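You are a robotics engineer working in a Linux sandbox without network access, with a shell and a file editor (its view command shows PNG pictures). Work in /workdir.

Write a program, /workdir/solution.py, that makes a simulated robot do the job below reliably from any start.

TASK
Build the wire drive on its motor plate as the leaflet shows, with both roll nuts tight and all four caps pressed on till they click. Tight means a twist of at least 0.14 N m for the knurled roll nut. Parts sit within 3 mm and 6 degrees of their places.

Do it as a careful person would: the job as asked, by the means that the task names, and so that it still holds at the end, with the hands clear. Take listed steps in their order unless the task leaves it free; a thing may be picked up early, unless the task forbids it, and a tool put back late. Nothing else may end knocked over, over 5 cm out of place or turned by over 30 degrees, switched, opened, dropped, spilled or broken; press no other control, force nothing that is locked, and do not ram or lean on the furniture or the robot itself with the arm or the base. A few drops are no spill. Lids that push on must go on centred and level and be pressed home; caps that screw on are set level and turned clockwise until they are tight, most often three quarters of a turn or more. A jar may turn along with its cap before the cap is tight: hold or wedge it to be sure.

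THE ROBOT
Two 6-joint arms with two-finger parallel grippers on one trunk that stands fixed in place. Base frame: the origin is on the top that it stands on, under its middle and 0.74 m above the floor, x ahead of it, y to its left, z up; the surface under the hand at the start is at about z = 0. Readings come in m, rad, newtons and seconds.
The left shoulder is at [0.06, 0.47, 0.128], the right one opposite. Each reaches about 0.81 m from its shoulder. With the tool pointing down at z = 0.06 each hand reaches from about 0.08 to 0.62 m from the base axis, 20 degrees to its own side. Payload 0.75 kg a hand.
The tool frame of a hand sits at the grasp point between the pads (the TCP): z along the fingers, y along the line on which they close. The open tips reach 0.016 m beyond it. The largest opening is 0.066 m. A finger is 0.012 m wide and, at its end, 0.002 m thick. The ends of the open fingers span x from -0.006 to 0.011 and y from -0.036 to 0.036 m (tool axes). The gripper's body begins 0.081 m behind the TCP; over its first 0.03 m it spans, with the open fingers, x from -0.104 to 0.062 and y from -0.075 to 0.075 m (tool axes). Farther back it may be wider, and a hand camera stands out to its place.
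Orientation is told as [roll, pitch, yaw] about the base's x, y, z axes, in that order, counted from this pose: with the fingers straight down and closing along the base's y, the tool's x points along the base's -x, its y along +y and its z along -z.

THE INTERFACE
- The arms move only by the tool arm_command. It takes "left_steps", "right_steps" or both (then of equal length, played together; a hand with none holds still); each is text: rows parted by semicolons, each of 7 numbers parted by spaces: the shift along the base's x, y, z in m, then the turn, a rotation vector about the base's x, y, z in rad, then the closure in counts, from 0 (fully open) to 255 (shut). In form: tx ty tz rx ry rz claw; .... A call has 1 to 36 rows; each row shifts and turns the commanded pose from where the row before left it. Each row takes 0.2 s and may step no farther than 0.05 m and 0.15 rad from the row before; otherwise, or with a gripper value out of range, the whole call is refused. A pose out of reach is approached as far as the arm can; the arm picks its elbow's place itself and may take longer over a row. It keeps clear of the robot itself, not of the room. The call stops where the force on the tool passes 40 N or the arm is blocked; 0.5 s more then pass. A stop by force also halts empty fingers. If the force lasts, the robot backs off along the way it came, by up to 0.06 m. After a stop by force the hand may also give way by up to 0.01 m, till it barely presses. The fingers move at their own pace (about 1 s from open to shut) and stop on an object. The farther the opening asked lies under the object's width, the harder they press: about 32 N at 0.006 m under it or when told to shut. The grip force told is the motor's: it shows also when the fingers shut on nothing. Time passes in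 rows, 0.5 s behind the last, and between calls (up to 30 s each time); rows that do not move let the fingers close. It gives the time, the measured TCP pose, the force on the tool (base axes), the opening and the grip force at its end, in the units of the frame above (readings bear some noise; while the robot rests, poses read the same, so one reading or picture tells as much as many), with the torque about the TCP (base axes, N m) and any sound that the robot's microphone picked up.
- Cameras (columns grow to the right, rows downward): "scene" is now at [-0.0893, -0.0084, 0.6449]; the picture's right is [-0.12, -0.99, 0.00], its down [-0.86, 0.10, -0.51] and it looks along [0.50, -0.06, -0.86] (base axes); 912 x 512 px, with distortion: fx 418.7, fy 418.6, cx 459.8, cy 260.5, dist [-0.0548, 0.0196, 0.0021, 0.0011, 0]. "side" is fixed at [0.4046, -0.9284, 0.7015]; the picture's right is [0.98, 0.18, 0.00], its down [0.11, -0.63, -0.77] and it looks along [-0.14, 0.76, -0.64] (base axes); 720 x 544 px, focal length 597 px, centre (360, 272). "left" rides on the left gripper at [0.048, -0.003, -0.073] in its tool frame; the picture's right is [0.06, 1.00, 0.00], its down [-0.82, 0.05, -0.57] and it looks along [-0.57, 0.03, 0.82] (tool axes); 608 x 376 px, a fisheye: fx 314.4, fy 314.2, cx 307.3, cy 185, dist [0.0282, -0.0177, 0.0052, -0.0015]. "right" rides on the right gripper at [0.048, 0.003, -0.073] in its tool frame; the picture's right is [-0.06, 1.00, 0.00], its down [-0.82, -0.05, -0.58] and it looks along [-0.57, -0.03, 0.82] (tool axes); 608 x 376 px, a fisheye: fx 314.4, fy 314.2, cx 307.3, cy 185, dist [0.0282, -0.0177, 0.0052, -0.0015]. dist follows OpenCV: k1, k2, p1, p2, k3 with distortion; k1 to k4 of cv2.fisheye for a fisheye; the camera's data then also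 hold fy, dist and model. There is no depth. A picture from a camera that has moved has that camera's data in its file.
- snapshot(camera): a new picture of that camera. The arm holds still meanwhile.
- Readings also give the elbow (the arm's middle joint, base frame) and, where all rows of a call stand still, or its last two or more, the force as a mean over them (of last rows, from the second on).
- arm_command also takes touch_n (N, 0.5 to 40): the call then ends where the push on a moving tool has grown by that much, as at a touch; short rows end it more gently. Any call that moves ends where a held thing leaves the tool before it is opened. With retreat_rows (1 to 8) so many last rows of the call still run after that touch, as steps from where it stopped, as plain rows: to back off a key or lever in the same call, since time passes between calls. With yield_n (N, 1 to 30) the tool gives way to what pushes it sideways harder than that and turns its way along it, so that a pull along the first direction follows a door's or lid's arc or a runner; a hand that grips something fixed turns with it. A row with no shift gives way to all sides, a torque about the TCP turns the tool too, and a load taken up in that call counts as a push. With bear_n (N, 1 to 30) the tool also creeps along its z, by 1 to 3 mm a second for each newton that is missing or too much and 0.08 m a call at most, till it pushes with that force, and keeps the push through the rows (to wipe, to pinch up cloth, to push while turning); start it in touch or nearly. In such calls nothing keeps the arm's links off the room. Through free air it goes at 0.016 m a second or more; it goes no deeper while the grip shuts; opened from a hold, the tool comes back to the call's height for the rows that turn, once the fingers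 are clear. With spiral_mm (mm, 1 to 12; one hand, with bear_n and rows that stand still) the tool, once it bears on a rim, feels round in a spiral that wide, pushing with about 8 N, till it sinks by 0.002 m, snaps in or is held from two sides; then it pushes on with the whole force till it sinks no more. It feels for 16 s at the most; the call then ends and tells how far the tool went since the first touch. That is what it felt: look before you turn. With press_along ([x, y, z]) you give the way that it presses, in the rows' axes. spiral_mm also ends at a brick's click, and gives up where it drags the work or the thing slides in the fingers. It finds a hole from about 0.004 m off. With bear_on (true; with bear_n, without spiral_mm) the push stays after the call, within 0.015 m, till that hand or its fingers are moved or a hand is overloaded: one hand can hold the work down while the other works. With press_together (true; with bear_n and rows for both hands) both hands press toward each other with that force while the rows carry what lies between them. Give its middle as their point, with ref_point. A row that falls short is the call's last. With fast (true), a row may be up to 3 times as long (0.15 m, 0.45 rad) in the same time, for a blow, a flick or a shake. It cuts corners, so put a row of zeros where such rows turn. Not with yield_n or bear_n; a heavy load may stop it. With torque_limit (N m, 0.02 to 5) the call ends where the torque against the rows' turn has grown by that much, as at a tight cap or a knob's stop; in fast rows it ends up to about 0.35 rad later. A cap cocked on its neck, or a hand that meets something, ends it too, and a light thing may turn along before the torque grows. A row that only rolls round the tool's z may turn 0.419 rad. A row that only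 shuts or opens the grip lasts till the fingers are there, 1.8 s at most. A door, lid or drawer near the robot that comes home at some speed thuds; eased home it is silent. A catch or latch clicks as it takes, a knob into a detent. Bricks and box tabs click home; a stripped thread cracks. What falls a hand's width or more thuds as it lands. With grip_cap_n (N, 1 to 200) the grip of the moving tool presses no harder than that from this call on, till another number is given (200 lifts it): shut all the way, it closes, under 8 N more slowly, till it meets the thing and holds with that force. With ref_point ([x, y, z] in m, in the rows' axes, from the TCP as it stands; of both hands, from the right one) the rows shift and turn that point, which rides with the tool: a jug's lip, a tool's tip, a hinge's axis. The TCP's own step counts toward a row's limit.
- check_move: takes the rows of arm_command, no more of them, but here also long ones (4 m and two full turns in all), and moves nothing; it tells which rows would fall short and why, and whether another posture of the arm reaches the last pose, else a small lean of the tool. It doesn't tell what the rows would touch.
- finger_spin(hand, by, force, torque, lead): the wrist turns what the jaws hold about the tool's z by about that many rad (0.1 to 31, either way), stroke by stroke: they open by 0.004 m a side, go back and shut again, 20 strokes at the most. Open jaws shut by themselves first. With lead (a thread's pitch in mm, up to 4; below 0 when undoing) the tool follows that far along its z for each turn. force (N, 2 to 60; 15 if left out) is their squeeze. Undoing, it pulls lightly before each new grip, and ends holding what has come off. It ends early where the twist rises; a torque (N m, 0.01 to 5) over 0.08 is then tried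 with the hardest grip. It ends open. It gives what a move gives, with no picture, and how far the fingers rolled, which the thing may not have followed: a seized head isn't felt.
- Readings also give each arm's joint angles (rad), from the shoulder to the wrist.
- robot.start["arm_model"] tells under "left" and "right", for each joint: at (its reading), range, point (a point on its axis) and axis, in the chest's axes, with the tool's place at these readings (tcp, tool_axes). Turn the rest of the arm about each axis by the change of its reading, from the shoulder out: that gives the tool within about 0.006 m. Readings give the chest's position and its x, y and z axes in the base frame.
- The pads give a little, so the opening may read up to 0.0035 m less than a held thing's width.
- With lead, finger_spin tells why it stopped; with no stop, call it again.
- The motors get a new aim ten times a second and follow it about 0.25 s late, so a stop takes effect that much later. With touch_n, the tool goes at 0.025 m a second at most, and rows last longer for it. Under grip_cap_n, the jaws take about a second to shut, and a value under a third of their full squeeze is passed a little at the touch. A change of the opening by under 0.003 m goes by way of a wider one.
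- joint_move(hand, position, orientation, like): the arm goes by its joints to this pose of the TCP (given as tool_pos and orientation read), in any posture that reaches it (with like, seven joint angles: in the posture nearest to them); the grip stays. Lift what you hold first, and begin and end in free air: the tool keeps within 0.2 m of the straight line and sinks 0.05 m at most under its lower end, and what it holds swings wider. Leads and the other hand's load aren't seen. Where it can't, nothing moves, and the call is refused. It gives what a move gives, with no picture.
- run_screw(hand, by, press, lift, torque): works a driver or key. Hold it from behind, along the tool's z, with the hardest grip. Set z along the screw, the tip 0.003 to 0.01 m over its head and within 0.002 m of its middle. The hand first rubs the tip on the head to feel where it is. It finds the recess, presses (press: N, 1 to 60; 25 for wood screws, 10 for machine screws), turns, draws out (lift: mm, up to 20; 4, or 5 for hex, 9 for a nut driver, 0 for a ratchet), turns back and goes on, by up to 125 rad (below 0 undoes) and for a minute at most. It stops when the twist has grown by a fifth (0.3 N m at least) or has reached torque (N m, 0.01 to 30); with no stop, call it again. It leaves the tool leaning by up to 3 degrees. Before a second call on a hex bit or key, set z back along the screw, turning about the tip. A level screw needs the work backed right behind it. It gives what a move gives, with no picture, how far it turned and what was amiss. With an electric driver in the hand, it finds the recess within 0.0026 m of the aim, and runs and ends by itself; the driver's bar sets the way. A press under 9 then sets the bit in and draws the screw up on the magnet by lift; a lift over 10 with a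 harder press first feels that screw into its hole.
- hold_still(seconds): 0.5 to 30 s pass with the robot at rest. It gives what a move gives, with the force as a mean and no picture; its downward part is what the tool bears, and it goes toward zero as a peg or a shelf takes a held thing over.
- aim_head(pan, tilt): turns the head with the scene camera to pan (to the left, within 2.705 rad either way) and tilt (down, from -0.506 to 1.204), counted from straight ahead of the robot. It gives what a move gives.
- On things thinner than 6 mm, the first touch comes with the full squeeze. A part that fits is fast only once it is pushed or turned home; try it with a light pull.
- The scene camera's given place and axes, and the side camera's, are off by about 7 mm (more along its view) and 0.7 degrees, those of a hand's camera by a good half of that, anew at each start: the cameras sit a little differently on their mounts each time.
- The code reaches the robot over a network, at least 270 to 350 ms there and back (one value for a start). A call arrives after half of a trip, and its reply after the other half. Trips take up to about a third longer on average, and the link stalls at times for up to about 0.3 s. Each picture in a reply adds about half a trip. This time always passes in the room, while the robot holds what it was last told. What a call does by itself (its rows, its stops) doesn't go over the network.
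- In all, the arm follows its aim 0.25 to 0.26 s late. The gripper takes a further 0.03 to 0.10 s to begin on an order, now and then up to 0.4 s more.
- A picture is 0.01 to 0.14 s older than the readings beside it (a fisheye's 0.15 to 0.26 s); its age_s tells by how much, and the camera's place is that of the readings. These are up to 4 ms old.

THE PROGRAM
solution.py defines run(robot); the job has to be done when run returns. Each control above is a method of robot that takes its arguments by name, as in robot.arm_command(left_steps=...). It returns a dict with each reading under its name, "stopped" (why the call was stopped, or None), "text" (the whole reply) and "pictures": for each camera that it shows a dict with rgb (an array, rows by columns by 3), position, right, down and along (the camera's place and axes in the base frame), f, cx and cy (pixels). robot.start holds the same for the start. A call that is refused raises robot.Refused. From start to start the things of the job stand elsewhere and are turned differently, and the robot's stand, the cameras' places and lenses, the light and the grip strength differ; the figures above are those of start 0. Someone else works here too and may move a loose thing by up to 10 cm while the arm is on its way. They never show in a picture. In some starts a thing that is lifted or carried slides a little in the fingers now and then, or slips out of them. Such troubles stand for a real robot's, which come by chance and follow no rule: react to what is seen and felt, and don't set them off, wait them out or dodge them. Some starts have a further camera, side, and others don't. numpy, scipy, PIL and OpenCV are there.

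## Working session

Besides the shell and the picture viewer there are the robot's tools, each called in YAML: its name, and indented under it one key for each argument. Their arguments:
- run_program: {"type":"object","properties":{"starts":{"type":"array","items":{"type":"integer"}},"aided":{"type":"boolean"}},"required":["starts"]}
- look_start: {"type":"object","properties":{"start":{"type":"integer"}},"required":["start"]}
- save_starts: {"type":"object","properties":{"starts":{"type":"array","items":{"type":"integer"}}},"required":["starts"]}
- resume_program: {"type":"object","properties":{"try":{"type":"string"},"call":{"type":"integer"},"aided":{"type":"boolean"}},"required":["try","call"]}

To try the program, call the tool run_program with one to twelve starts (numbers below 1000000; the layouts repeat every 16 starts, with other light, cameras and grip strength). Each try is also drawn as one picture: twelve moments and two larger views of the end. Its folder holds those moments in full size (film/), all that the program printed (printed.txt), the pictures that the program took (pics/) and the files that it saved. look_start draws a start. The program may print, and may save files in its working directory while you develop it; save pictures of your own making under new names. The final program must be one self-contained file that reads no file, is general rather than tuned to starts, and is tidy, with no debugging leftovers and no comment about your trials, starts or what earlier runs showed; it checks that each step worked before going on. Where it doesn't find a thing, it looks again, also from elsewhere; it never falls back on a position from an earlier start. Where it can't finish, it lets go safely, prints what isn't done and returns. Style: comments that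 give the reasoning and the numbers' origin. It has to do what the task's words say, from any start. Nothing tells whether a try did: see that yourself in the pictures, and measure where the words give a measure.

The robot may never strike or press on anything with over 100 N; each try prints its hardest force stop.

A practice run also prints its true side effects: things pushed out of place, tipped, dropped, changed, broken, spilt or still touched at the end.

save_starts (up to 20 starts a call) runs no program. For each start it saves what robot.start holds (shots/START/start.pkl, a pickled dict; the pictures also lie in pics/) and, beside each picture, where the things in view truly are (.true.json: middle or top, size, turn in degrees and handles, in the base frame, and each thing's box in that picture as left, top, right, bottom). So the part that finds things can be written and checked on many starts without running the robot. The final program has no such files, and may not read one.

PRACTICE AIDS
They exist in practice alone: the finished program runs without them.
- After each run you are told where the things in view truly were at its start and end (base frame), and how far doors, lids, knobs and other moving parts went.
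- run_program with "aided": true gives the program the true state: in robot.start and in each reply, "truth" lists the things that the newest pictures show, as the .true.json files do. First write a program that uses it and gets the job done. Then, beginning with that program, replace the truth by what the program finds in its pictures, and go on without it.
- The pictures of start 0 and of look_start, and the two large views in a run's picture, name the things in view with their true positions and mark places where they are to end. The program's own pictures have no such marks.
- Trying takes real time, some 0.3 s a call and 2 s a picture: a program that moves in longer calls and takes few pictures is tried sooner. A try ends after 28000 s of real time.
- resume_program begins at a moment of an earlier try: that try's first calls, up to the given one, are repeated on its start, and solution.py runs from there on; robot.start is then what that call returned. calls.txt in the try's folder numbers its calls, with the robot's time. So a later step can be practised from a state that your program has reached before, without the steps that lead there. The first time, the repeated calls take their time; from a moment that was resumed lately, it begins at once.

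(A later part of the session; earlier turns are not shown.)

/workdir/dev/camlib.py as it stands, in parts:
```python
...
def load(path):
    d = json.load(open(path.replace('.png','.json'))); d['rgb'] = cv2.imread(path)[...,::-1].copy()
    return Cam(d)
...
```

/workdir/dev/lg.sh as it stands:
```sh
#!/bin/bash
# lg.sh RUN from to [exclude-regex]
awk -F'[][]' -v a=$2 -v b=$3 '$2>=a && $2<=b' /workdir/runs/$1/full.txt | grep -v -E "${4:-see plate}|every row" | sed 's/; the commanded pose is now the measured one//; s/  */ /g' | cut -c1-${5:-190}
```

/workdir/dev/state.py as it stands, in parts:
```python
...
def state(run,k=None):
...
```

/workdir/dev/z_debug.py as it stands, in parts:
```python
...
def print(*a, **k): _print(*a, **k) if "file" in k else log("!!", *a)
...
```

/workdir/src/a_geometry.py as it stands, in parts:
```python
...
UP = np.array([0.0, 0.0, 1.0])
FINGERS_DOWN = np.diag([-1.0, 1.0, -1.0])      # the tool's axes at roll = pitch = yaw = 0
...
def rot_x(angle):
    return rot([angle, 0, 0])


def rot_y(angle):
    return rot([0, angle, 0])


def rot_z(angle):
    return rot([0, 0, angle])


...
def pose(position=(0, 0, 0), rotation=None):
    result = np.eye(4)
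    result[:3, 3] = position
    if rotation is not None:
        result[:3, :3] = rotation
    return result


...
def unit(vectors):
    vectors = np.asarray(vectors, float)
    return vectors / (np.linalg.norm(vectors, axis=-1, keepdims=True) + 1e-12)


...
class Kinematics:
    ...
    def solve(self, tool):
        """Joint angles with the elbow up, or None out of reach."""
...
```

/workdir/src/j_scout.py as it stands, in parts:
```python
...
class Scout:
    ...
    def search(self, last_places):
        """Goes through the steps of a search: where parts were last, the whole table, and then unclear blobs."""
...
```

run_program:
  starts: [1,2,3,4,16,29,23,24,27,31,21,22]
  aided: true

```text
start 1: the program ran to its end; ended at 2721 s after 1710 calls; force stops 0; side effects: none; picture: runs/018_start1/film.png
truly, at the start (base frame, m): motor pinion middle [0.467, 0.242, 0.012], turned -180.0 degrees; inlet guide middle [0.619, 0.55, 0.015], turned -148.0 degrees; middle guide middle [0.217, -0.033, 0.015], turned 5.0 degrees; outlet guide middle [0.142, -0.087, 0.015], turned 29.0 degrees; drive gear middle [0.162, 0.586, 0.011], turned 32.0 degrees; grooved feed roll middle [0.29, 0.493, 0.006], turned 59.0 degrees; pressure arm middle [0.431, 0.38, 0.015], turned 118.0 degrees; smooth pressure roll middle [0.455, 0.466, 0.006], turned -178.0 degrees; spring tensioner middle [0.329, 0.381, 0.011], turned -102.0 degrees; drive gear middle [0.373, -0.328, 0.011], turned -97.0 degrees; grooved feed roll middle [0.099, -0.181, 0.006], turned -5.0 degrees; pressure arm middle [0.456, -0.071, 0.015], turned -63.0 degrees; smooth pressure roll middle [0.473, -0.244, 0.006], turned -35.0 degrees; spring tensioner middle [0.282, -0.03, 0.011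], turned -126.0 degrees; knurled roll nut middle [0.576, 0.443, 0.008], turned -34.0 degrees; pivot cap middle [0.288, 0.321, 0.007], turned 173.0 degrees
truly, at the end (base frame, m): motor pinion middle [0.291, 0.15, 0.084], turned -90.0 degrees; inlet guide middle [0.325, 0.232, 0.085], turned -90.0 degrees; middle guide middle [0.325, 0.15, 0.085], turned 90.0 degrees; outlet guide middle [0.325, 0.068, 0.085], turned 92.0 degrees; drive gear middle [0.305, 0.19, 0.083], turned -87.0 degrees; grooved feed roll middle [0.305, 0.189, 0.088], turned -2.0 degrees; pressure arm middle [0.364, 0.2, 0.087], turned -90.0 degrees; smooth pressure roll middle [0.344, 0.189, 0.088], turned -163.0 degrees; spring tensioner middle [0.39, 0.234, 0.087], turned -90.0 degrees; drive gear middle [0.305, 0.11, 0.083], turned -11.0 degrees; grooved feed roll middle [0.305, 0.11, 0.088], turned -33.0 degrees; pressure arm middle [0.365, 0.099, 0.087], turned -90.0 degrees; smooth pressure roll middle [0.344, 0.11, 0.088], turned 85.0 degrees; spring tensioner middle [0.39, 0.066, 0.087], turned -90.0 degrees; knurled roll nut middle [0.305, 0.19, 0.102], turned -62.0 degrees; pivot cap middle [0.385, 0.17, 0.101], turned 70.0 degrees
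t=2721 real=3514 cpu=447

start 2: the program ran to its end; ended at 2483 s after 1460 calls; force stops 0; side effects: none; picture: runs/018_start2/film.png
truly, at the start (base frame, m): motor pinion middle [0.246, 0.396, 0.012], turned -132.0 degrees; inlet guide middle [0.339, 0.257, 0.015], turned -153.0 degrees; middle guide middle [0.375, -0.113, 0.015], turned 90.0 degrees; outlet guide middle [0.2, -0.16, 0.015], turned -125.0 degrees; drive gear middle [0.15, 0.366, 0.011], turned 83.0 degrees; grooved feed roll middle [0.446, 0.137, 0.006], turned -14.0 degrees; pressure arm middle [0.444, 0.28, 0.015], turned 30.0 degrees; smooth pressure roll middle [0.133, 0.26, 0.006], turned -177.0 degrees; spring tensioner middle [0.522, 0.395, 0.011], turned 32.0 degrees; drive gear middle [0.18, 0.091, 0.011], turned -57.0 degrees; grooved feed roll middle [0.335, -0.29, 0.006], turned -150.0 degrees; pressure arm middle [0.342, -0.2, 0.015], turned 92.0 degrees; smooth pressure roll middle [0.25, -0.379, 0.006], turned -6.0 degrees; spring tensioner middle [0.435, -0.489, 0.011], turned -127.0 degrees; knurled roll nut middle [0.314, 0.572, 0.008], turned -101.0 degrees; pivot cap middle [0.471, 0.46, 0.007], turned 74.0 degrees
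truly, at the end (base frame, m): motor pinion middle [0.291, 0.05, 0.084], turned -177.0 degrees; inlet guide middle [0.325, 0.132, 0.085], turned -90.0 degrees; middle guide middle [0.325, 0.05, 0.085], turned 90.0 degrees; outlet guide middle [0.325, -0.032, 0.085], turned 90.0 degrees; drive gear middle [0.305, 0.09, 0.083], turned 79.0 degrees; grooved feed roll middle [0.306, 0.089, 0.088], turned 92.0 degrees; pressure arm middle [0.364, 0.1, 0.087], turned -90.0 degrees; smooth pressure roll middle [0.344, 0.09, 0.088], turned -87.0 degrees; spring tensioner middle [0.39, 0.134, 0.087], turned -90.0 degrees; drive gear middle [0.305, 0.01, 0.083], turned 100.0 degrees; grooved feed roll middle [0.305, 0.01, 0.088], turned -148.0 degrees; pressure arm middle [0.364, 0.0, 0.087], turned -91.0 degrees; smooth pressure roll middle [0.344, 0.011, 0.088], turned -176.0 degrees; spring tensioner middle [0.39, -0.034, 0.087], turned -90.0 degrees; knurled roll nut middle [0.305, 0.09, 0.102], turned -10.0 degrees; pivot cap middle [0.385, 0.07, 0.101], turned 62.0 degrees
t=2483 real=3235 cpu=363

start 3: the program ran to its end; ended at 2291 s after 1407 calls; force stops 0; side effects: none; picture: runs/018_start3/film.png
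truly, at the start (base frame, m): motor pinion middle [0.129, 0.27, 0.012], turned 59.0 degrees; inlet guide middle [0.272, 0.199, 0.015], turned 85.0 degrees; middle guide middle [0.516, -0.351, 0.015], turned 158.0 degrees; outlet guide middle [0.304, -0.331, 0.015], turned 40.0 degrees; drive gear middle [0.351, 0.158, 0.011], turned -48.0 degrees; grooved feed roll middle [0.48, 0.481, 0.006], turned 61.0 degrees; pressure arm middle [0.406, 0.268, 0.015], turned 94.0 degrees; smooth pressure roll middle [0.182, 0.378, 0.006], turned 75.0 degrees; spring tensioner middle [0.319, 0.443, 0.011], turned 0.0 degrees; drive gear middle [0.402, -0.112, 0.011], turned -37.0 degrees; grooved feed roll middle [0.139, -0.045, 0.006], turned 46.0 degrees; pressure arm middle [0.434, -0.27, 0.015], turned -30.0 degrees; smooth pressure roll middle [0.417, 0.039, 0.006], turned 121.0 degrees; spring tensioner middle [0.13, -0.306, 0.011], turned 174.0 degrees; knurled roll nut middle [0.216, 0.252, 0.008], turned 29.0 degrees; pivot cap middle [0.444, 0.387, 0.007], turned -63.0 degrees
truly, at the end (base frame, m): motor pinion middle [0.241, 0.0, 0.084], turned -86.0 degrees; inlet guide middle [0.275, 0.082, 0.085], turned -90.0 degrees; middle guide middle [0.275, 0.0, 0.085], turned -90.0 degrees; outlet guide middle [0.275, -0.082, 0.085], turned 91.0 degrees; drive gear middle [0.255, 0.04, 0.083], turned -21.0 degrees; grooved feed roll middle [0.255, 0.039, 0.088], turned 1.0 degrees; pressure arm middle [0.314, 0.05, 0.087], turned -90.0 degrees; smooth pressure roll middle [0.294, 0.04, 0.088], turned 135.0 degrees; spring tensioner middle [0.34, 0.084, 0.087], turned -90.0 degrees; drive gear middle [0.255, -0.04, 0.083], turned -28.0 degrees; grooved feed roll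 middle [0.255, -0.04, 0.088], turned 26.0 degrees; pressure arm middle [0.314, -0.051, 0.087], turned -90.0 degrees; smooth pressure roll middle [0.294, -0.041, 0.088], turned -73.0 degrees; spring tensioner middle [0.34, -0.084, 0.087], turned -90.0 degrees; knurled roll nut middle [0.255, 0.04, 0.102], turned 137.0 degrees; pivot cap middle [0.335, 0.02, 0.101], turned -168.0 degrees
t=2291 real=3197 cpu=402

start 4: the program ran to its end; ended at 4330 s after 2288 calls; force stops 0; side effects: none; picture: runs/018_start4/film.png
truly, at the start (base frame, m): motor pinion middle [0.272, 0.421, 0.012], turned -21.0 degrees; inlet guide middle [0.203, 0.369, 0.015], turned -160.0 degrees; middle guide middle [0.383, -0.401, 0.015], turned -158.0 degrees; outlet guide middle [0.286, -0.516, 0.015], turned 173.0 degrees; drive gear middle [0.345, 0.216, 0.011], turned -131.0 degrees; grooved feed roll middle [0.131, 0.239, 0.006], turned 2.0 degrees; pressure arm middle [0.512, 0.246, 0.015], turned 6.0 degrees; smooth pressure roll middle [0.087, 0.054, 0.006], turned 72.0 degrees; spring tensioner middle [0.556, 0.338, 0.011], turned 164.0 degrees; drive gear middle [0.463, -0.012, 0.011], turned 153.0 degrees; grooved feed roll middle [0.189, -0.108, 0.006], turned 11.0 degrees; pressure arm middle [0.185, -0.361, 0.015], turned 111.0 degrees; smooth pressure roll middle [0.457, -0.219, 0.006], turned -19.0 degrees; spring tensioner middle [0.236, -0.235, 0.011], turned 44.0 degrees; knurled roll nut middle [0.453, 0.094, 0.008], turned -33.0 degrees; pivot cap middle [0.338, 0.312, 0.007], turned 171.0 degrees
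truly, at the end (base frame, m): motor pinion middle [0.291, -0.05, 0.084], turned -92.0 degrees; inlet guide middle [0.325, 0.031, 0.085], turned -90.0 degrees; middle guide middle [0.325, -0.05, 0.085], turned -89.0 degrees; outlet guide middle [0.325, -0.132, 0.085], turned 90.0 degrees; drive gear middle [0.305, -0.01, 0.083], turned -129.0 degrees; grooved feed roll middle [0.305, -0.011, 0.088], turned 19.0 degrees; pressure arm middle [0.365, 0.0, 0.087], turned -90.0 degrees; smooth pressure roll middle [0.345, -0.01, 0.088], turned 27.0 degrees; spring tensioner middle [0.556, 0.338, 0.011], turned 164.0 degrees; drive gear middle [0.305, -0.09, 0.083], turned 117.0 degrees; grooved feed roll middle [0.306, -0.09, 0.088], turned 29.0 degrees; pressure arm middle [0.365, -0.1, 0.087], turned -90.0 degrees; smooth pressure roll middle [0.344, -0.09, 0.088], turned -123.0 degrees; spring tensioner middle [0.236, -0.235, 0.011], turned 44.0 degrees; knurled roll nut middle [0.305, -0.01, 0.102], turned 140.0 degrees; pivot cap middle [0.385, -0.03, 0.101], turned 158.0 degrees
t=4330 real=4396 cpu=499

start 16: the program ran to its end; ended at 2191 s after 1373 calls; force stops 0; side effects: none; picture: runs/018_start16/film.png
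truly, at the start (base frame, m): motor pinion middle [0.103, 0.097, 0.012], turned -104.0 degrees; inlet guide middle [0.116, 0.222, 0.015], turned -121.0 degrees; middle guide middle [0.196, -0.221, 0.015], turned -36.0 degrees; outlet guide middle [0.118, -0.34, 0.015], turned 168.0 degrees; drive gear middle [0.555, 0.208, 0.011], turned 159.0 degrees; grooved feed roll middle [0.474, 0.191, 0.006], turned 82.0 degrees; pressure arm middle [0.413, -0.024, 0.015], turned 78.0 degrees; smooth pressure roll middle [0.422, 0.395, 0.006], turned -24.0 degrees; spring tensioner middle [0.365, 0.125, 0.011], turned -171.0 degrees; drive gear middle [0.327, -0.486, 0.011], turned 146.0 degrees; grooved feed roll middle [0.229, -0.53, 0.006], turned 15.0 degrees; pressure arm middle [0.387, -0.286, 0.015], turned 37.0 degrees; smooth pressure roll middle [0.427, -0.104, 0.006], turned -177.0 degrees; spring tensioner middle [0.238, -0.334, 0.011], turned -103.0 degrees; knurled roll nut middle [0.404, 0.313, 0.008], turned 161.0 degrees; pivot cap middle [0.274, 0.233, 0.007], turned 142.0 degrees
truly, at the end (base frame, m): motor pinion middle [0.241, -0.1, 0.084], turned -180.0 degrees; inlet guide middle [0.275, -0.018, 0.085], turned -90.0 degrees; middle guide middle [0.275, -0.1, 0.085], turned -90.0 degrees; outlet guide middle [0.275, -0.182, 0.085], turned 90.0 degrees; drive gear middle [0.255, -0.06, 0.083], turned 108.0 degrees; grooved feed roll middle [0.255, -0.06, 0.088], turned 3.0 degrees; pressure arm middle [0.314, -0.05, 0.087], turned -89.0 degrees; smooth pressure roll middle [0.294, -0.061, 0.088], turned 159.0 degrees; spring tensioner middle [0.339, -0.016, 0.087], turned -90.0 degrees; drive gear middle [0.255, -0.14, 0.083], turned -135.0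 degrees; grooved feed roll middle [0.255, -0.14, 0.088], turned -2.0 degrees; pressure arm middle [0.315, -0.151, 0.087], turned -90.0 degrees; smooth pressure roll middle [0.294, -0.14, 0.088], turned 78.0 degrees; spring tensioner middle [0.341, -0.185, 0.087], turned -90.0 degrees; knurled roll nut middle [0.255, -0.06, 0.102], turned 134.0 degrees; pivot cap middle [0.335, -0.08, 0.101], turned 126.0 degrees
t=2190 real=2965 cpu=306

start 29: the program ran to its end; ended at 2244 s after 1142 calls; force stops 0; side effects: none; picture: runs/018_start29/film.png
truly, at the start (base frame, m): motor pinion middle [0.294, 0.311, 0.012], turned 102.0 degrees; inlet guide middle [0.291, 0.355, 0.015], turned -176.0 degrees; middle guide middle [0.374, -0.134, 0.015], turned 118.0 degrees; outlet guide middle [0.587, -0.394, 0.015], turned 29.0 degrees; drive gear middle [0.189, 0.195, 0.011], turned 38.0 degrees; grooved feed roll middle [0.416, 0.297, 0.006], turned 19.0 degrees; pressure arm middle [0.578, 0.32, 0.015], turned -175.0 degrees; smooth pressure roll middle [0.418, 0.214, 0.006], turned -77.0 degrees; spring tensioner middle [0.329, 0.417, 0.011], turned -4.0 degrees; drive gear middle [0.111, -0.202, 0.011], turned 7.0 degrees; grooved feed roll middle [0.201, -0.187, 0.006], turned 154.0 degrees; pressure arm middle [0.409, -0.311, 0.015], turned -77.0 degrees; smooth pressure roll middle [0.219, -0.414, 0.006], turned -89.0 degrees; spring tensioner middle [0.355, -0.481, 0.011], turned -111.0 degrees; knurled roll nut middle [0.17, 0.352, 0.008], turned 36.0 degrees; pivot cap middle [0.386, 0.372, 0.007], turned -54.0 degrees
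truly, at the end (base frame, m): motor pinion middle [0.241, 0.0, 0.084], turned 89.0 degrees; inlet guide middle [0.275, 0.082, 0.085], turned -91.0 degrees; middle guide middle [0.275, 0.0, 0.085], turned 90.0 degrees; outlet guide middle [0.275, -0.082, 0.085], turned 90.0 degrees; drive gear middle [0.255, 0.04, 0.083], turned 26.0 degrees; grooved feed roll middle [0.255, 0.039, 0.088], turned -24.0 degrees; pressure arm middle [0.315, 0.05, 0.087], turned -90.0 degrees; smooth pressure roll middle [0.418, 0.214, 0.006], turned -77.0 degrees; spring tensioner middle [0.329, 0.417, 0.011], turned -4.0 degrees; drive gear middle [0.255, -0.04, 0.083], turned -9.0 degrees; grooved feed roll middle [0.255, -0.04, 0.088], turned 162.0 degrees; pressure arm middle [0.315, -0.05, 0.087], turned -90.0 degrees; smooth pressure roll middle [0.219, -0.414, 0.006], turned -89.0 degrees; spring tensioner middle [0.355, -0.481, 0.011], turned -111.0 degrees; knurled roll nut middle [0.255, 0.04, 0.102], turned 116.0 degrees; pivot cap middle [0.386, 0.372, 0.007], turned -54.0 degrees
t=2244 real=2952 cpu=392

start 23: the program ran to its end; ended at 2040 s after 1264 calls; force stops 0; side effects: none; picture: runs/018_start23/film.png
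truly, at the start (base frame, m): motor pinion middle [0.424, 0.003, 0.012], turned -142.0 degrees; inlet guide middle [0.077, 0.227, 0.015], turned -156.0 degrees; middle guide middle [0.31, -0.481, 0.015], turned -132.0 degrees; outlet guide middle [0.52, -0.488, 0.015], turned -43.0 degrees; drive gear middle [0.242, 0.105, 0.011], turned 60.0 degrees; grooved feed roll middle [0.233, 0.324, 0.006], turned -163.0 degrees; pressure arm middle [0.433, 0.162, 0.015], turned -146.0 degrees; smooth pressure roll middle [0.358, 0.27, 0.006], turned 108.0 degrees; spring tensioner middle [0.402, 0.407, 0.011], turned 29.0 degrees; drive gear middle [0.143, -0.171, 0.011], turned -169.0 degrees; grooved feed roll middle [0.416, -0.096, 0.006], turned 130.0 degrees; pressure arm middle [0.221, -0.526, 0.015], turned 53.0 degrees; smooth pressure roll middle [0.257, -0.369, 0.006], turned -169.0 degrees; spring tensioner middle [0.344, -0.375, 0.011], turned 77.0 degrees; knurled roll nut middle [0.466, 0.275, 0.008], turned -143.0 degrees; pivot cap middle [0.2, 0.224, 0.007], turned 85.0 degrees
truly, at the end (base frame, m): motor pinion middle [0.241, -0.1, 0.084], turned 180.0 degrees; inlet guide middle [0.275, -0.018, 0.085], turned -91.0 degrees; middle guide middle [0.275, -0.1, 0.085], turned -90.0 degrees; outlet guide middle [0.275, -0.182, 0.085], turned 90.0 degrees; drive gear middle [0.255, -0.06, 0.083], turned 65.0 degrees; grooved feed roll middle [0.255, -0.061, 0.088], turned -176.0 degrees; pressure arm middle [0.314, -0.05, 0.087], turned -89.0 degrees; smooth pressure roll middle [0.294, -0.061, 0.088], turned -56.0 degrees; spring tensioner middle [0.339, -0.016, 0.087], turned -90.0 degrees; drive gear middle [0.255, -0.14, 0.083], turned 168.0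 degrees; grooved feed roll middle [0.255, -0.14, 0.088], turned -171.0 degrees; pressure arm middle [0.314, -0.15, 0.087], turned -90.0 degrees; smooth pressure roll middle [0.295, -0.14, 0.088], turned 145.0 degrees; spring tensioner middle [0.341, -0.185, 0.087], turned -90.0 degrees; knurled roll nut middle [0.255, -0.06, 0.102], turned -112.0 degrees; pivot cap middle [0.335, -0.08, 0.101], turned 85.0 degrees
t=2040 real=2903 cpu=279

start 24: the program ran to its end; ended at 2020 s after 1263 calls; force stops 0; side effects: none; picture: runs/018_start24/film.png
truly, at the start (base frame, m): motor pinion middle [0.54, 0.227, 0.012], turned 83.0 degrees; inlet guide middle [0.303, 0.369, 0.015], turned -116.0 degrees; middle guide middle [0.469, -0.338, 0.015], turned -8.0 degrees; outlet guide middle [0.123, -0.312, 0.015], turned 70.0 degrees; drive gear middle [0.231, 0.129, 0.011], turned -89.0 degrees; grooved feed roll middle [0.305, 0.127, 0.006], turned 65.0 degrees; pressure arm middle [0.457, 0.127, 0.015], turned -84.0 degrees; smooth pressure roll middle [0.478, 0.362, 0.006], turned 138.0 degrees; spring tensioner middle [0.356, 0.235, 0.011], turned 103.0 degrees; drive gear middle [0.205, -0.32, 0.011], turned -144.0 degrees; grooved feed roll middle [0.287, -0.222, 0.006], turned 14.0 degrees; pressure arm middle [0.557, -0.389, 0.015], turned -122.0 degrees; smooth pressure roll middle [0.473, -0.421, 0.006], turned -7.0 degrees; spring tensioner middle [0.436, -0.564, 0.011], turned -10.0 degrees; knurled roll nut middle [0.28, 0.281, 0.008], turned 6.0 degrees; pivot cap middle [0.477, 0.199, 0.007], turned -30.0 degrees
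truly, at the end (base frame, m): motor pinion middle [0.291, -0.05, 0.084], turned 90.0 degrees; inlet guide middle [0.325, 0.031, 0.085], turned -90.0 degrees; middle guide middle [0.325, -0.05, 0.085], turned 90.0 degrees; outlet guide middle [0.325, -0.132, 0.085], turned 90.0 degrees; drive gear middle [0.305, -0.01, 0.083], turned -86.0 degrees; grooved feed roll middle [0.305, -0.011, 0.088], turned 96.0 degrees; pressure arm middle [0.365, 0.0, 0.087], turned -90.0 degrees; smooth pressure roll middle [0.345, -0.01, 0.088], turned -56.0 degrees; spring tensioner middle [0.39, 0.034, 0.087], turned -90.0 degrees; drive gear middle [0.305, -0.09, 0.083], turned -120.0 degrees; grooved feed roll middle [0.306, -0.09, 0.088], turned -2.0 degrees; pressure arm middle [0.364, -0.1, 0.087], turned -90.0 degrees; smooth pressure roll middle [0.344, -0.09, 0.088], turned -21.0 degrees; spring tensioner middle [0.39, -0.135, 0.087], turned -90.0 degrees; knurled roll nut middle [0.305, -0.01, 0.102], turned 92.0 degrees; pivot cap middle [0.385, -0.03, 0.101], turned -45.0 degrees
t=2020 real=2761 cpu=258

start 27: the program ran to its end; ended at 2065 s after 1321 calls; force stops 0; side effects: none; picture: runs/018_start27/film.png
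truly, at the start (base frame, m): motor pinion middle [0.52, 0.223, 0.012], turned 132.0 degrees; inlet guide middle [0.325, 0.345, 0.015], turned -20.0 degrees; middle guide middle [0.412, -0.299, 0.015], turned -10.0 degrees; outlet guide middle [0.23, -0.414, 0.015], turned 147.0 degrees; drive gear middle [0.177, 0.305, 0.011], turned -4.0 degrees; grooved feed roll middle [0.404, 0.33, 0.006], turned 107.0 degrees; pressure arm middle [0.416, 0.246, 0.015], turned -94.0 degrees; smooth pressure roll middle [0.481, -0.187, 0.006], turned -68.0 degrees; spring tensioner middle [0.457, 0.13, 0.011], turned -166.0 degrees; drive gear middle [0.448, -0.375, 0.011], turned 86.0 degrees; grooved feed roll middle [0.097, -0.29, 0.006], turned 23.0 degrees; pressure arm middle [0.19, -0.038, 0.015], turned 101.0 degrees; smooth pressure roll middle [0.279, -0.284, 0.006], turned -114.0 degrees; spring tensioner middle [0.571, -0.521, 0.011], turned 12.0 degrees; knurled roll nut middle [0.291, 0.258, 0.008], turned 72.0 degrees; pivot cap middle [0.355, 0.143, 0.007], turned -13.0 degrees
truly, at the end (base frame, m): motor pinion middle [0.291, -0.05, 0.084], turned 180.0 degrees; inlet guide middle [0.325, 0.032, 0.085], turned -90.0 degrees; middle guide middle [0.325, -0.05, 0.085], turned -90.0 degrees; outlet guide middle [0.325, -0.132, 0.085], turned 90.0 degrees; drive gear middle [0.305, -0.01, 0.083], turned -18.0 degrees; grooved feed roll middle [0.305, -0.011, 0.088], turned 104.0 degrees; pressure arm middle [0.364, 0.0, 0.087], turned -90.0 degrees; smooth pressure roll middle [0.344, -0.01, 0.088], turned 126.0 degrees; spring tensioner middle [0.39, 0.034, 0.087], turned -90.0 degrees; drive gear middle [0.305, -0.09, 0.083], turned 129.0 degrees; grooved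 feed roll middle [0.305, -0.09, 0.088], turned 11.0 degrees; pressure arm middle [0.364, -0.101, 0.087], turned -90.0 degrees; smooth pressure roll middle [0.344, -0.091, 0.088], turned -172.0 degrees; spring tensioner middle [0.39, -0.135, 0.087], turned -90.0 degrees; knurled roll nut middle [0.305, -0.01, 0.102], turned 164.0 degrees; pivot cap middle [0.385, -0.03, 0.101], turned -19.0 degrees
t=2064 real=2946 cpu=289

start 31: the program ran to its end; ended at 2032 s after 1306 calls; force stops 0; side effects: none; picture: runs/018_start31/film.png
truly, at the start (base frame, m): motor pinion middle [0.413, 0.401, 0.012], turned 167.0 degrees; inlet guide middle [0.562, 0.317, 0.015], turned -31.0 degrees; middle guide middle [0.497, -0.25, 0.015], turned -2.0 degrees; outlet guide middle [0.517, -0.334, 0.015], turned -15.0 degrees; drive gear middle [0.279, 0.445, 0.011], turned 119.0 degrees; grooved feed roll middle [0.553, 0.473, 0.006], turned 158.0 degrees; pressure arm middle [0.314, 0.236, 0.015], turned -37.0 degrees; smooth pressure roll middle [0.311, 0.322, 0.006], turned -94.0 degrees; spring tensioner middle [0.448, 0.503, 0.011], turned 129.0 degrees; drive gear middle [0.23, -0.242, 0.011], turned -16.0 degrees; grooved feed roll middle [0.111, -0.068, 0.006], turned -122.0 degrees; pressure arm middle [0.399, -0.388, 0.015], turned 157.0 degrees; smooth pressure roll middle [0.108, -0.3, 0.006], turned -177.0 degrees; spring tensioner middle [0.323, -0.168, 0.011], turned 133.0 degrees; knurled roll nut middle [0.431, 0.234, 0.008], turned -151.0 degrees; pivot cap middle [0.225, 0.343, 0.007], turned 154.0 degrees
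truly, at the end (base frame, m): motor pinion middle [0.291, 0.05, 0.084], turned 90.0 degrees; inlet guide middle [0.325, 0.132, 0.085], turned -90.0 degrees; middle guide middle [0.325, 0.05, 0.085], turned 90.0 degrees; outlet guide middle [0.325, -0.032, 0.085], turned 90.0 degrees; drive gear middle [0.305, 0.09, 0.083], turned 65.0 degrees; grooved feed roll middle [0.305, 0.09, 0.088], turned 159.0 degrees; pressure arm middle [0.364, 0.1, 0.087], turned -90.0 degrees; smooth pressure roll middle [0.344, 0.09, 0.088], turned -48.0 degrees; spring tensioner middle [0.39, 0.134, 0.087], turned -90.0 degrees; drive gear middle [0.305, 0.01, 0.083], turned -38.0 degrees; grooved feed roll middle [0.306, 0.01, 0.088], turned -113.0 degrees; pressure arm middle [0.364, -0.001, 0.087], turned -90.0 degrees; smooth pressure roll middle [0.344, 0.01, 0.088], turned -91.0 degrees; spring tensioner middle [0.39, -0.034, 0.087], turned -90.0 degrees; knurled roll nut middle [0.305, 0.09, 0.102], turned -39.0 degrees; pivot cap middle [0.385, 0.07, 0.101], turned 154.0 degrees
t=2032 real=2941 cpu=303

start 21: the program ran to its end; ended at 2055 s after 1245 calls; force stops 0; side effects: none; picture: runs/018_start21/film.png
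truly, at the start (base frame, m): motor pinion middle [0.364, 0.237, 0.012], turned 153.0 degrees; inlet guide middle [0.142, 0.192, 0.015], turned 76.0 degrees; middle guide middle [0.283, -0.455, 0.015], turned 89.0 degrees; outlet guide middle [-0.021, -0.306, 0.015], turned -48.0 degrees; drive gear middle [0.076, 0.118, 0.011], turned 173.0 degrees; grooved feed roll middle [0.215, 0.099, 0.006], turned 131.0 degrees; pressure arm middle [0.32, -0.105, 0.015], turned -93.0 degrees; smooth pressure roll middle [0.392, 0.164, 0.006], turned 137.0 degrees; spring tensioner middle [0.291, 0.327, 0.011], turned 152.0 degrees; drive gear middle [0.208, -0.392, 0.011], turned -157.0 degrees; grooved feed roll middle [-0.05, -0.202, 0.006], turned -40.0 degrees; pressure arm middle [0.319, -0.25, 0.015], turned 86.0 degrees; smooth pressure roll middle [0.435, -0.423, 0.006], turned -157.0 degrees; spring tensioner middle [0.181, -0.632, 0.011], turned -13.0 degrees; knurled roll nut middle [0.33, 0.08, 0.008], turned -11.0 degrees; pivot cap middle [0.189, 0.231, 0.007], turned -39.0 degrees
truly, at the end (base frame, m): motor pinion middle [0.141, -0.15, 0.084], turned 180.0 degrees; inlet guide middle [0.175, -0.068, 0.085], turned -90.0 degrees; middle guide middle [0.175, -0.15, 0.085], turned 90.0 degrees; outlet guide middle [0.175, -0.232, 0.085], turned 90.0 degrees; drive gear middle [0.155, -0.11, 0.083], turned 149.0 degrees; grooved feed roll middle [0.155, -0.109, 0.088], turned 147.0 degrees; pressure arm middle [0.214, -0.1, 0.087], turned -89.0 degrees; smooth pressure roll middle [0.193, -0.11, 0.088], turned 93.0 degrees; spring tensioner middle [0.24, -0.066, 0.087], turned -90.0 degrees; drive gear middle [0.155, -0.19, 0.083], turned -107.0 degrees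; grooved feed roll middle [0.156, -0.189, 0.088], turned -85.0 degrees; pressure arm middle [0.215, -0.201, 0.087], turned -90.0 degrees; smooth pressure roll middle [0.195, -0.19, 0.088], turned -171.0 degrees; spring tensioner middle [0.241, -0.235, 0.087], turned -90.0 degrees; knurled roll nut middle [0.155, -0.11, 0.102], turned 143.0 degrees; pivot cap middle [0.235, -0.13, 0.101], turned -62.0 degrees
t=2055 real=2887 cpu=281

start 22: the program ran to its end; ended at 2416 s after 1556 calls; force stops 0; side effects: none; picture: runs/018_start22/film.png
truly, at the start (base frame, m): motor pinion middle [0.381, 0.213, 0.012], turned 53.0 degrees; inlet guide middle [0.579, 0.295, 0.015], turned -165.0 degrees; middle guide middle [0.524, -0.428, 0.015], turned -29.0 degrees; outlet guide middle [0.21, -0.526, 0.015], turned -23.0 degrees; drive gear middle [0.399, 0.102, 0.011], turned -78.0 degrees; grooved feed roll middle [0.201, -0.008, 0.006], turned 109.0 degrees; pressure arm middle [0.078, 0.121, 0.015], turned 25.0 degrees; smooth pressure roll middle [0.275, 0.257, 0.006], turned -11.0 degrees; spring tensioner middle [0.463, 0.186, 0.011], turned 165.0 degrees; drive gear middle [0.184, -0.175, 0.011], turned 1.0 degrees; grooved feed roll middle [0.307, -0.51, 0.006], turned -136.0 degrees; pressure arm middle [0.323, -0.353, 0.015], turned 149.0 degrees; smooth pressure roll middle [0.446, -0.215, 0.006], turned -61.0 degrees; spring tensioner middle [0.427, -0.492, 0.011], turned 102.0 degrees; knurled roll nut middle [0.234, 0.161, 0.008], turned 91.0 degrees; pivot cap middle [0.471, -0.092, 0.007], turned -31.0 degrees
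truly, at the end (base frame, m): motor pinion middle [0.291, -0.15, 0.084], turned 0.0 degrees; inlet guide middle [0.325, -0.068, 0.085], turned -90.0 degrees; middle guide middle [0.325, -0.15, 0.085], turned -89.0 degrees; outlet guide middle [0.325, -0.232, 0.085], turned 90.0 degrees; drive gear middle [0.305, -0.11, 0.083], turned -139.0 degrees; grooved feed roll middle [0.305, -0.11, 0.088], turned 172.0 degrees; pressure arm middle [0.364, -0.099, 0.087], turned -90.0 degrees; smooth pressure roll middle [0.344, -0.11, 0.088], turned 35.0 degrees; spring tensioner middle [0.391, -0.066, 0.087], turned -90.0 degrees; drive gear middle [0.305, -0.19, 0.083], turned -25.0 degrees; grooved feed roll middle [0.305, -0.19, 0.088], turned -62.0 degrees; pressure arm middle [0.364, -0.201, 0.087], turned -90.0 degrees; smooth pressure roll middle [0.344, -0.191, 0.088], turned -61.0 degrees; spring tensioner middle [0.39, -0.234, 0.087], turned -90.0 degrees; knurled roll nut middle [0.305, -0.11, 0.102], turned 109.0 degrees; pivot cap middle [0.385, -0.13, 0.101], turned -153.0 degrees
t=2416 real=3212 cpu=342
```

```bash
cd /workdir; cp -r src tmp/src_018; cat > dev/ev.sh <<'E'
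#!/bin/bash
# ev.sh RUNPREFIX : setbacks, drops and ends
for d in /workdir/runs/$1*; do echo "== $(basename $d) wind $(grep -o 'wind.*' $d/full.txt | awk '{m=0; for(i=2;i<=NF;i++){gsub(/[][]/,"",$i); if($i>m)m=$i}; printf "%s ",m}') snaps $(grep -c 'heard.*snap' $d/full.txt) pops $(grep -c 'heard.*pop' $d/full.txt)"; grep -E '!!|DROP|## .*TILT|Error' $d/full.txt | sed -E 's/ real=.*//; s/!! (Setback: )?//; s/the (left|right) arm stopped: stopped in row . \(\w+ hand\)://; s/; the commanded.*//; s/: both nuts.*//; s/  +/ /g; s/ cost.*//' | cut -c1-${2:-80} | tr '\n' ';'; echo; done
E
chmod +x dev/ev.sh; dev/ev.sh 018
```

```text
== 018_start1 wind 0.33 0.32  snaps 4 pops 0
[285] FUMBLE;[769] FUMBLE;[772] ## middle guide [0.168 0.133] TILT 180 -> 105 left;[804] ## middle guide [0.128 0.139] TILT 124 -> 70 left;[838] ## middle guide [0.111 0.141] TILT 67 -> 5 left;[964] the right arm stopped: stopped (right hand): the held thing left the tool;[966] DROP from [ 0.463 -0.03 0.052] yellow pressure arm;[990] FUMBLE;[993] ## yellow pressure arm [ 0.438 -0.362] TILT 105 -> 5 right;[1365] FUMBLE;[1368] ## roll cap [ 0.347 -0.208] TILT 180 -> 100 right;[1401] ## roll cap [ 0.345 -0.207] TILT 90 -> 0 right;[1432] the roll cap lies otherwise than it seemed;[1432] ## roll cap [ 0.348 -0.21 ] TILT 180 -> 100 right;[1465] ## roll cap [ 0.349 -0.206] TILT 90 -> 0 right;[1469] the roll cap lies otherwise than it seemed;[1469] ## roll cap [ 0.356 -0.216] TILT 90 -> 10 right;[1620] the spring tensioner has tipped in the fingers;[1708] The wire drive is built;
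== 018_start16 wind 0.37 0.36  snaps 4 pops 0
[107] the motor pinion lies otherwise than it seemed;[269] the feed roll has tipped in the fingers;[1371] The wire drive is built;
== 018_start2 wind 0.33 0.37  snaps 4 pops 0
[161] FUMBLE;[225] the drive gear has tipped in the fingers;[573] FUMBLE;[579] ## roll nut [0.226 0.095] TILT 180 -> 95 left;[612] ## roll nut [0.128 0.125] TILT 90 -> 15 right;[919] FUMBLE;[931] ## inlet guide [0.064 0.269] TILT 90 -> 90 left;[961] ## inlet guide [0.071 0.148] TILT 90 -> 20 left;[1206] FUMBLE;[1351] FUMBLE;[1458] The wire drive is built;
== 018_start21 wind 0.35 0.37  snaps 4 pops 0
[95] the motor pinion lies otherwise than it seemed;[1243] The wire drive is built;
== 018_start22 wind 0.36 0.42  snaps 4 pops 0
[323] the feed roll is not between the fingers;[374] the feed roll has tipped in the fingers;[441] the feed roll has tipped in the fingers;[1479] the right arm stopped: stopped in row 10 (right hand): the held thing lef;[1481] DROP from [ 0.284 -0.001 0.114] spring tensioner;[1502] the spring tensioner has tipped in the fingers;[1554] The wire drive is built;
== 018_start23 wind 0.35 0.38  snaps 4 pops 0
[1262] The wire drive is built;
== 018_start24 wind 0.41 0.38  snaps 4 pops 0
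[1162] the right arm stopped: stopped (right hand): the held thing left the tool;[1164] DROP from [ 0.434 -0.565 0.044] spring tensioner;[1220] the left arm stopped: stopped (left hand): the held thing left the tool;[1222] DROP from [0.352 0.234 0.038] spring tensioner;[1261] The wire drive is built;
== 018_start27 wind 0.4 0.33  snaps 4 pops 0
[835] the middle guide won't go down on its seat;[1319] The wire drive is built;
== 018_start29 wind 0.37 0.37  snaps 0 pops 0
[1095] the right arm stopped: out of reach;[1099] the right arm stopped: out of reach;[1103] the right arm stopped: out of reach;[1107] the right arm stopped: out of reach;[1111] the right arm stopped: out of reach;[1115] the right arm stopped: out of reach;[1119] the right arm stopped: out of reach;[1123] the right arm stopped: out of reach;[1127] the right arm stopped: out of reach;[1131] the right arm stopped: out of reach;[1135] the right arm stopped: out of reach;[1139] the right arm stopped: out of reach;[1139] Can't finish: 12 attempts in a row went wrong;[1139] Not fitted: pivot cap, pivot cap, pressure roll, pressure roll, roll cap,;
== 018_start3 wind 0.37 0.35  snaps 4 pops 0
[121] FUMBLE;[178] the drive gear is not between the fingers;[743] FUMBLE;[762] the held thing left the tool;[764] DROP from [ 0.411 -0.312 0.099] outlet guide;[770] ## outlet guide [ 0.399 -0.41 ] TILT 90 -> 5 right;[974] the left arm stopped: stopped (left hand): the held thing left the tool;[976] DROP from [0.381 0.298 0.051] orange pressure arm;[1000] FUMBLE;[1003] ## orange pressure arm [0.397 0.193] TILT 90 -> 35 left;[1127] FUMBLE;[1405] The wire drive is built;
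== 018_start31 wind 0.35 0.34  snaps 4 pops 0
[140] the drive gear is not between the fingers;[340] the feed roll has tipped in the fingers;[1266] the left arm stopped: stopped (left hand): the held thing left the tool;[1268] DROP from [0.445 0.505 0.04 ] spring tensioner;[1304] The wire drive is built;
== 018_start4 wind 0.37 0.32  snaps 3 pops 0
[263] the feed roll is not between the fingers;[376] FUMBLE;[808] FUMBLE;[811] ## middle guide [ 0.427 -0.294] TILT 90 -> 0 right;[833] the middle guide has tipped in the fingers;[852] ## middle guide [ 0.442 -0.307] TILT 90 -> 20 right;[882] ## middle guide [ 0.417 -0.312] TILT 90 -> 5 right;[885] the middle guide is not where it seemed to be;[888] ## middle guide [ 0.417 -0.312] TILT 90 -> 10 right;[1215] FUMBLE;[1218] ## pivot cap [ 0.338 -0.312] TILT 90 -> 0 right;[1368] the right arm would come too near the robot's body;[1372] the right arm would come too near the robot's body;[1377] the right arm would come too near the robot's body;[1436] FUMBLE;[2286] Can't finish: no roll cap is to be found;[2286] Not fitted: roll cap, spring tensioner, spring tensioner;
```

```bash
cd /workdir/dev; ./lg.sh 018_start29 1088 1099 "see plate|TRUE|seated" 330; ./lg.sh 018_start4 1364 1385 "see plate|TRUE|seated" 300; ./lg.sh 018_start4 1430 1500 "see plate|survey" 100 | head; python3 - <<'E'
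from state import *
run='018_start4'; j=state(run,16); T=load(run)['tape']; ims=[]
for n in range(1430,1437):
    if not isinstance(T[n][2],str) and 'right_tool_pos' in T[n][2]: print(n,T[n][0],T[n][2]['right_tool_pos'],T[n][2]['right_gripper_width'])
E
ls ../runs/018_start4/film | tail -4
```

```text
[1090] checkpoint 12
[1090] ## pivot cap [ 0.113 -0.368] right cost 11.3 lean 40 [ 0.11 -0.195] t=2110 real=2864 cpu=365
[1094] joint_move refused 67, in call
[1095] ~ arm_command right hand out of reach, approached as far as the arm can: row 1 (row 1: the arm would meet the robot's body; short by 0.014 m and 0.0 rad)
[1095] !! Setback: the right arm stopped: out of reach
[1095] ## pivot cap [ 0.113 -0.368] right cost 15.0 lean 30 [ 0.2 -0.225] t=2125 real=2874 cpu=368
[1098] joint_move refused 67, in call
[1099] ~ arm_command right hand out of reach, approached as far as the arm can: row 1 (row 1: the arm would meet the robot's body; short by 0.016 m and 0.0 rad)
[1099] !! Setback: the right arm stopped: out of reach
[1099] ## pivot cap [ 0.113 -0.368] right cost 18.9 lean 40 [ 0.11 -0.195] t=2134 real=2880 cpu=370
[1364] checkpoint 15
[1364] ## pressure roll [0.087 0.055] right cost 3.3 lean 0 final t=2312 real=3134 cpu=362
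[1367] see pressure roll 0.86 180 [-0. 0.1 -0.2 0.7 -2.1 0. ]
[1368] ~ check_move right hand would fall short: row 2 (row 2: the arm would meet the robot's body; short by 0.018 m and 0.0 rad; no clear posture reaches the last pose from here; it does with the tool turned by [-0.122, 0.227, 0.0] rad about the base axes)
[1368] !! Setback: the right arm would come too near the robot's body
[1368] ## pressure roll [0.087 0.055] right cost 3.5 lean 0 final t=2324 real=3143 cpu=364
[1371] see pressure roll 0.86 181 [-0.2 -0.1 0.2 0.2 2.4 -0.1]
[1372] ~ check_move right hand would fall short: row 2 (row 2: the arm would meet the robot's body; short by 0.005 m and 0.0 rad; no clear posture reaches the last pose from here; it does with the tool turned by [-0.122, 0.227, 0.0] rad about the base axes)
[1372] !! Setback: the right arm would come too near the robot's body
[1372] ## pressure roll [0.087 0.055] right cost 4.1 lean 0 final t=2334 real=3151 cpu=366
[1376] see pressure roll 0.90 181 [-0.3 0.2 -0.2 -1.5 0.4 0.1]
[1377] ~ check_move right hand would fall short: row 2 (row 2: the arm would meet the robot's body; short by 0.019 m and 0.0 rad; no clear posture reaches the last pose from here; it does with the tool turned by [0.14, 0.209, 0.017] rad about the base axes)
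[1377] !! Setback: the right arm would come too near the robot's body
[1377] ## pressure roll [0.087 0.055] right cost 4.2 lean 0 final t=2353 real=3162 cpu=369
[1381] see pressure roll 0.78 181 [ 0.1 0.2 0.1 -0.8 0.9 -0. ]
[1433] ~ arm_command heard: thud
[1436] !! Setback: FUMBLE
[1439] glimpse [ 0.436 -0.414 0. ] 3
1430 joint_move [0.4175, -0.4873, 0.0472] 0.0194
1431 arm_command [0.4397, -0.4189, 0.1667] 0.0194
1432 joint_move [0.4412, -0.4191, 0.1477] 0.0194
1433 arm_command [0.4408, -0.4191, 0.1466] 0.0655
1434 hold_still [0.4407, -0.4192, 0.1463] 0.0655
1435 arm_command [0.3216, -0.4603, 0.231] 0.0655
1436 joint_move [0.304, -0.4705, 0.2412] 0.0655
08_2743s.png
09_3209s.png
10_3743s.png
11_4330s.png
```

View /workdir/runs/018_start4/film.png

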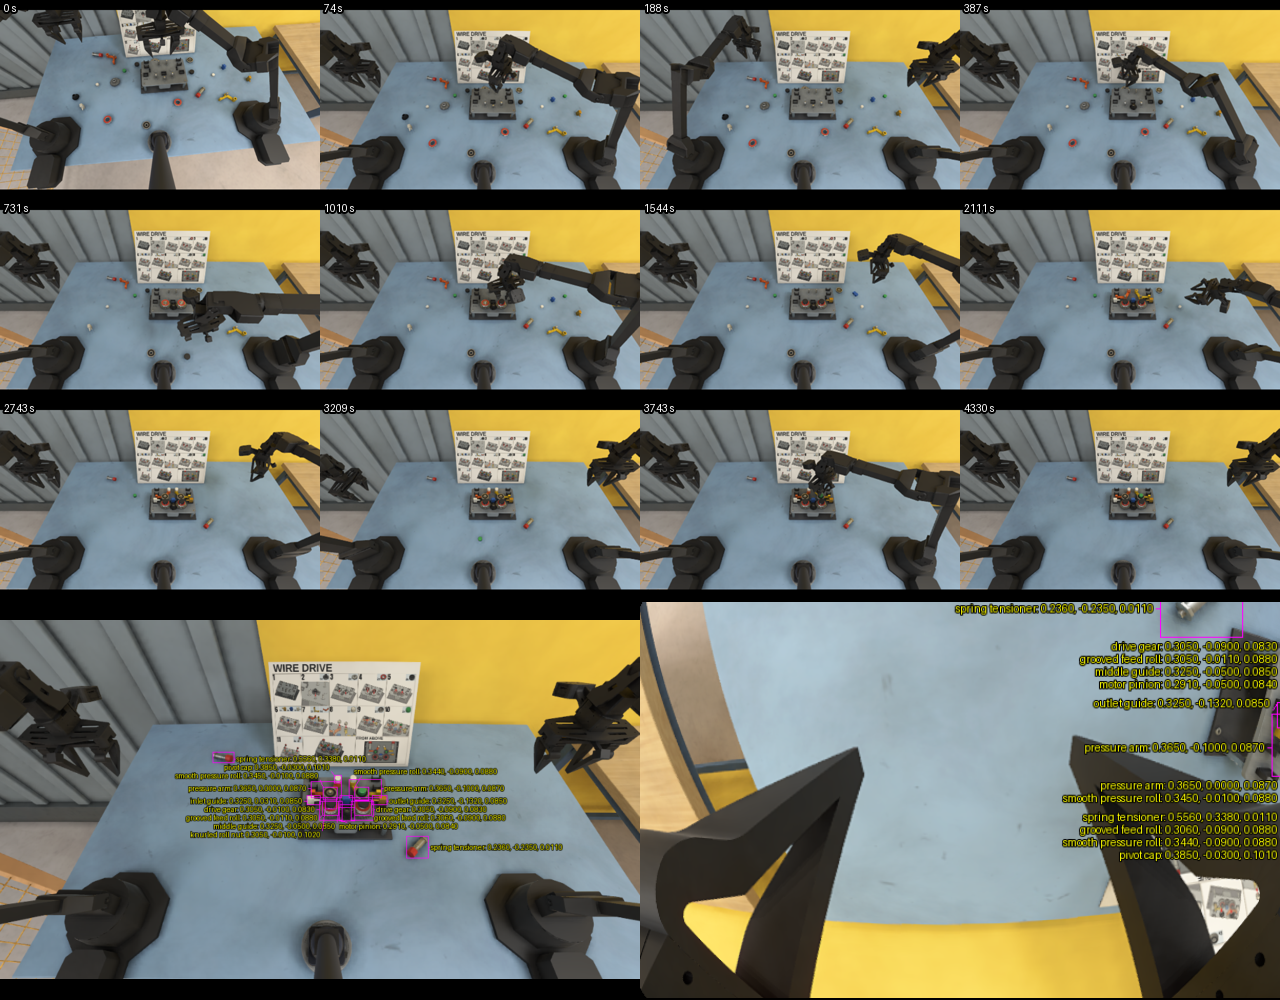

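```bash
cd /workdir/dev; python3 - <<'E'
from state import *
import re
run='018_start29'; j=state(run,12); T=load(run)['tape']; a=j.arms[1]
for n in range(1090,1140):
    if isinstance(T[n][2],str):
        kw=T[n][1]; o=kw['orientation']; t=pose(kw['position'],rot_z(o[2])@rot_y(o[1])@rot_x(o[0])@FINGERS_DOWN); q=a.kinematics.solve(t)
        out=unit((np.array([.113,-.368,0])-a.kinematics.shoulder)*(1,1,0)); side=np.cross(UP,out)
        print(n,'r %.3f z %.3f'%((t[:3,3]-a.kinematics.shoulder)@out,t[2,3]),'toolz(out,side)',(t[:3,2]@np.c_[out,side]).round(2),'x',(t[:3,0]@np.c_[out,side]).round(2),q.round(2),re.search(r'short by [\d.]+',T[n+1][2]['text'])[0])
print(T[1094][2]); print(a.errors.round(3)[:6])
E
cat ../runs/016*/printed.txt | head -30 | cut -c1-200
```

```text
1094 r 0.124 z 0.086 toolz(out,side) [-0.63  0.17] x [-0.74  0.17] [0.96 0.09 2.2  0.09 1.57 0.07] short by 0.014
1098 r 0.123 z 0.086 toolz(out,side) [-0.49  0.15] x [-0.84  0.19] [ 0.97 -0.07  2.26  0.09  1.48  0.08] short by 0.016
1102 r 0.124 z 0.086 toolz(out,side) [-0.63  0.17] x [-0.74  0.17] [0.96 0.09 2.2  0.09 1.57 0.07] short by 0.015
1106 r 0.123 z 0.086 toolz(out,side) [-0.49  0.15] x [-0.84  0.19] [ 0.97 -0.07  2.26  0.09  1.48  0.08] short by 0.016
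1110 r 0.124 z 0.086 toolz(out,side) [-0.63  0.17] x [-0.74  0.17] [0.96 0.09 2.2  0.09 1.57 0.07] short by 0.014
1114 r 0.123 z 0.086 toolz(out,side) [-0.49  0.15] x [-0.84  0.19] [ 0.97 -0.07  2.26  0.09  1.48  0.08] short by 0.016
1118 r 0.124 z 0.086 toolz(out,side) [-0.63  0.17] x [-0.74  0.17] [0.96 0.09 2.2  0.09 1.57 0.07] short by 0.016
1122 r 0.119 z 0.085 toolz(out,side) [-0.57 -0.31] x [-0.65 -0.4 ] [ 1.39  0.05  2.23 -0.13  1.55 -0.19] short by 0.02
1126 r 0.123 z 0.086 toolz(out,side) [-0.49  0.15] x [-0.84  0.19] [ 0.97 -0.07  2.26  0.09  1.48  0.08] short by 0.016
1130 r 0.119 z 0.085 toolz(out,side) [-0.57 -0.31] x [-0.65 -0.4 ] [ 1.39  0.05  2.23 -0.13  1.55 -0.19] short by 0.02
1134 r 0.124 z 0.086 toolz(out,side) [-0.63  0.17] x [-0.74  0.17] [0.96 0.09 2.2  0.09 1.57 0.07] short by 0.015
1138 r 0.119 z 0.085 toolz(out,side) [-0.57 -0.31] x [-0.65 -0.4 ] [ 1.39  0.05  2.23 -0.13  1.55 -0.19] short by 0.019
it found no way there; nothing moved
[ 0.019  0.002  0.004 -0.034 -0.011 -0.013]
[[-3.05, 3.05], [-1.62, 1.42], [-0.16, 2.91], [-3.06, 3.05], [-1.83, 2.2], [-3.05, 3.05]] 0.30586555870185844 0.3000128163929001 0.19972686349111876
t=8 real=62 cpu=2
```

```bash
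cd /workdir/dev; cat t_probe.py | head -40; ls ../runs/016*; head -c 1500 ../runs/016*/full.txt; ls ../tmp | head -40
```

```text
import pickle,re,collections,numpy as np
O=pickle.load(open('/workdir/runs/016_start13/probe.pkl','rb'))
T=collections.defaultdict(list)
for az,r,lean,yaw,tool,q,t in O:
    s='  -  ' if t is None else ' ok  ' if 'short' not in t else '%s%3.0f '%(re.search(r'row (\d)',t)[1]+('b' if 'body' in t else '?'),1000*float(re.search(r'short by ([\d.]+)',t)[1]))
    T[yaw,lean].append(s[:5]+(' | ' if r>0.18 else ' '))
for k in sorted(T): print('%3d %2d'%k,''.join(T[k]))
print(set(re.sub(r'[-\d.]+','',t)[:150] for *_,t in O if t))
calls.txt
dbg.pkl
film
film.png
full.txt
pics
printed.txt
probe.pkl
solution.py
[4]       ~ check_move right hand would fall short: row 4 (row 4: the arm would meet the robot's body; short by 0.03 m and 0.0 rad; no clear posture reaches the last pose from here)
[5]       ~ check_move right hand would fall short: row 4 (row 4: the arm would meet the robot's body; short by 0.069 m and 0.0 rad; no clear posture reaches the last pose from here)
[6]       ~ check_move right hand would fall short: row 4 (row 4: the arm would meet the robot's body; short by 0.055 m and 0.0 rad; no clear posture reaches the last pose from here)
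[7]       ~ check_move right hand would fall short: row 4 (row 4: the arm would meet the robot's body; short by 0.012 m and 0.0 rad; no clear posture reaches the last pose from here)
[8]       ~ check_move right hand would fall short: row 4 (row 4: the arm would meet the robot's body; short by 0.05 m and 0.0 rad; no clear posture reaches the last pose from here)
[9]       ~ check_move right hand would fall short: row 4 (row 4: the arm would meet the robot's body; short by 0.024 m and 0.0 rad; no clear posture reaches the last pose from here)
[10]       ~ check_move every row is in reach
[11]       ~ check_move right hand would fall short: row 4 (row 4: the arm would meet the robot's body; short by 0.033 m and 0.0 rad; no clear posture reaches the last pose from here)
[12]       ~ check_move right hand would fall short: row 4 (row 4: the arm would meet the robot's body; short by 0.012 m and 0.0 rad; no clear posture reaches the last pose fa.png
b.png
leaf.png
m0.jpg
m1.jpg
model_011_start1.pkl
model_011_start3.pkl
model_011_start4.pkl
model_011_start5.pkl
o1
o1.txt
o2.txt
probe.py
src_011
src_012
src_015
src_018
```

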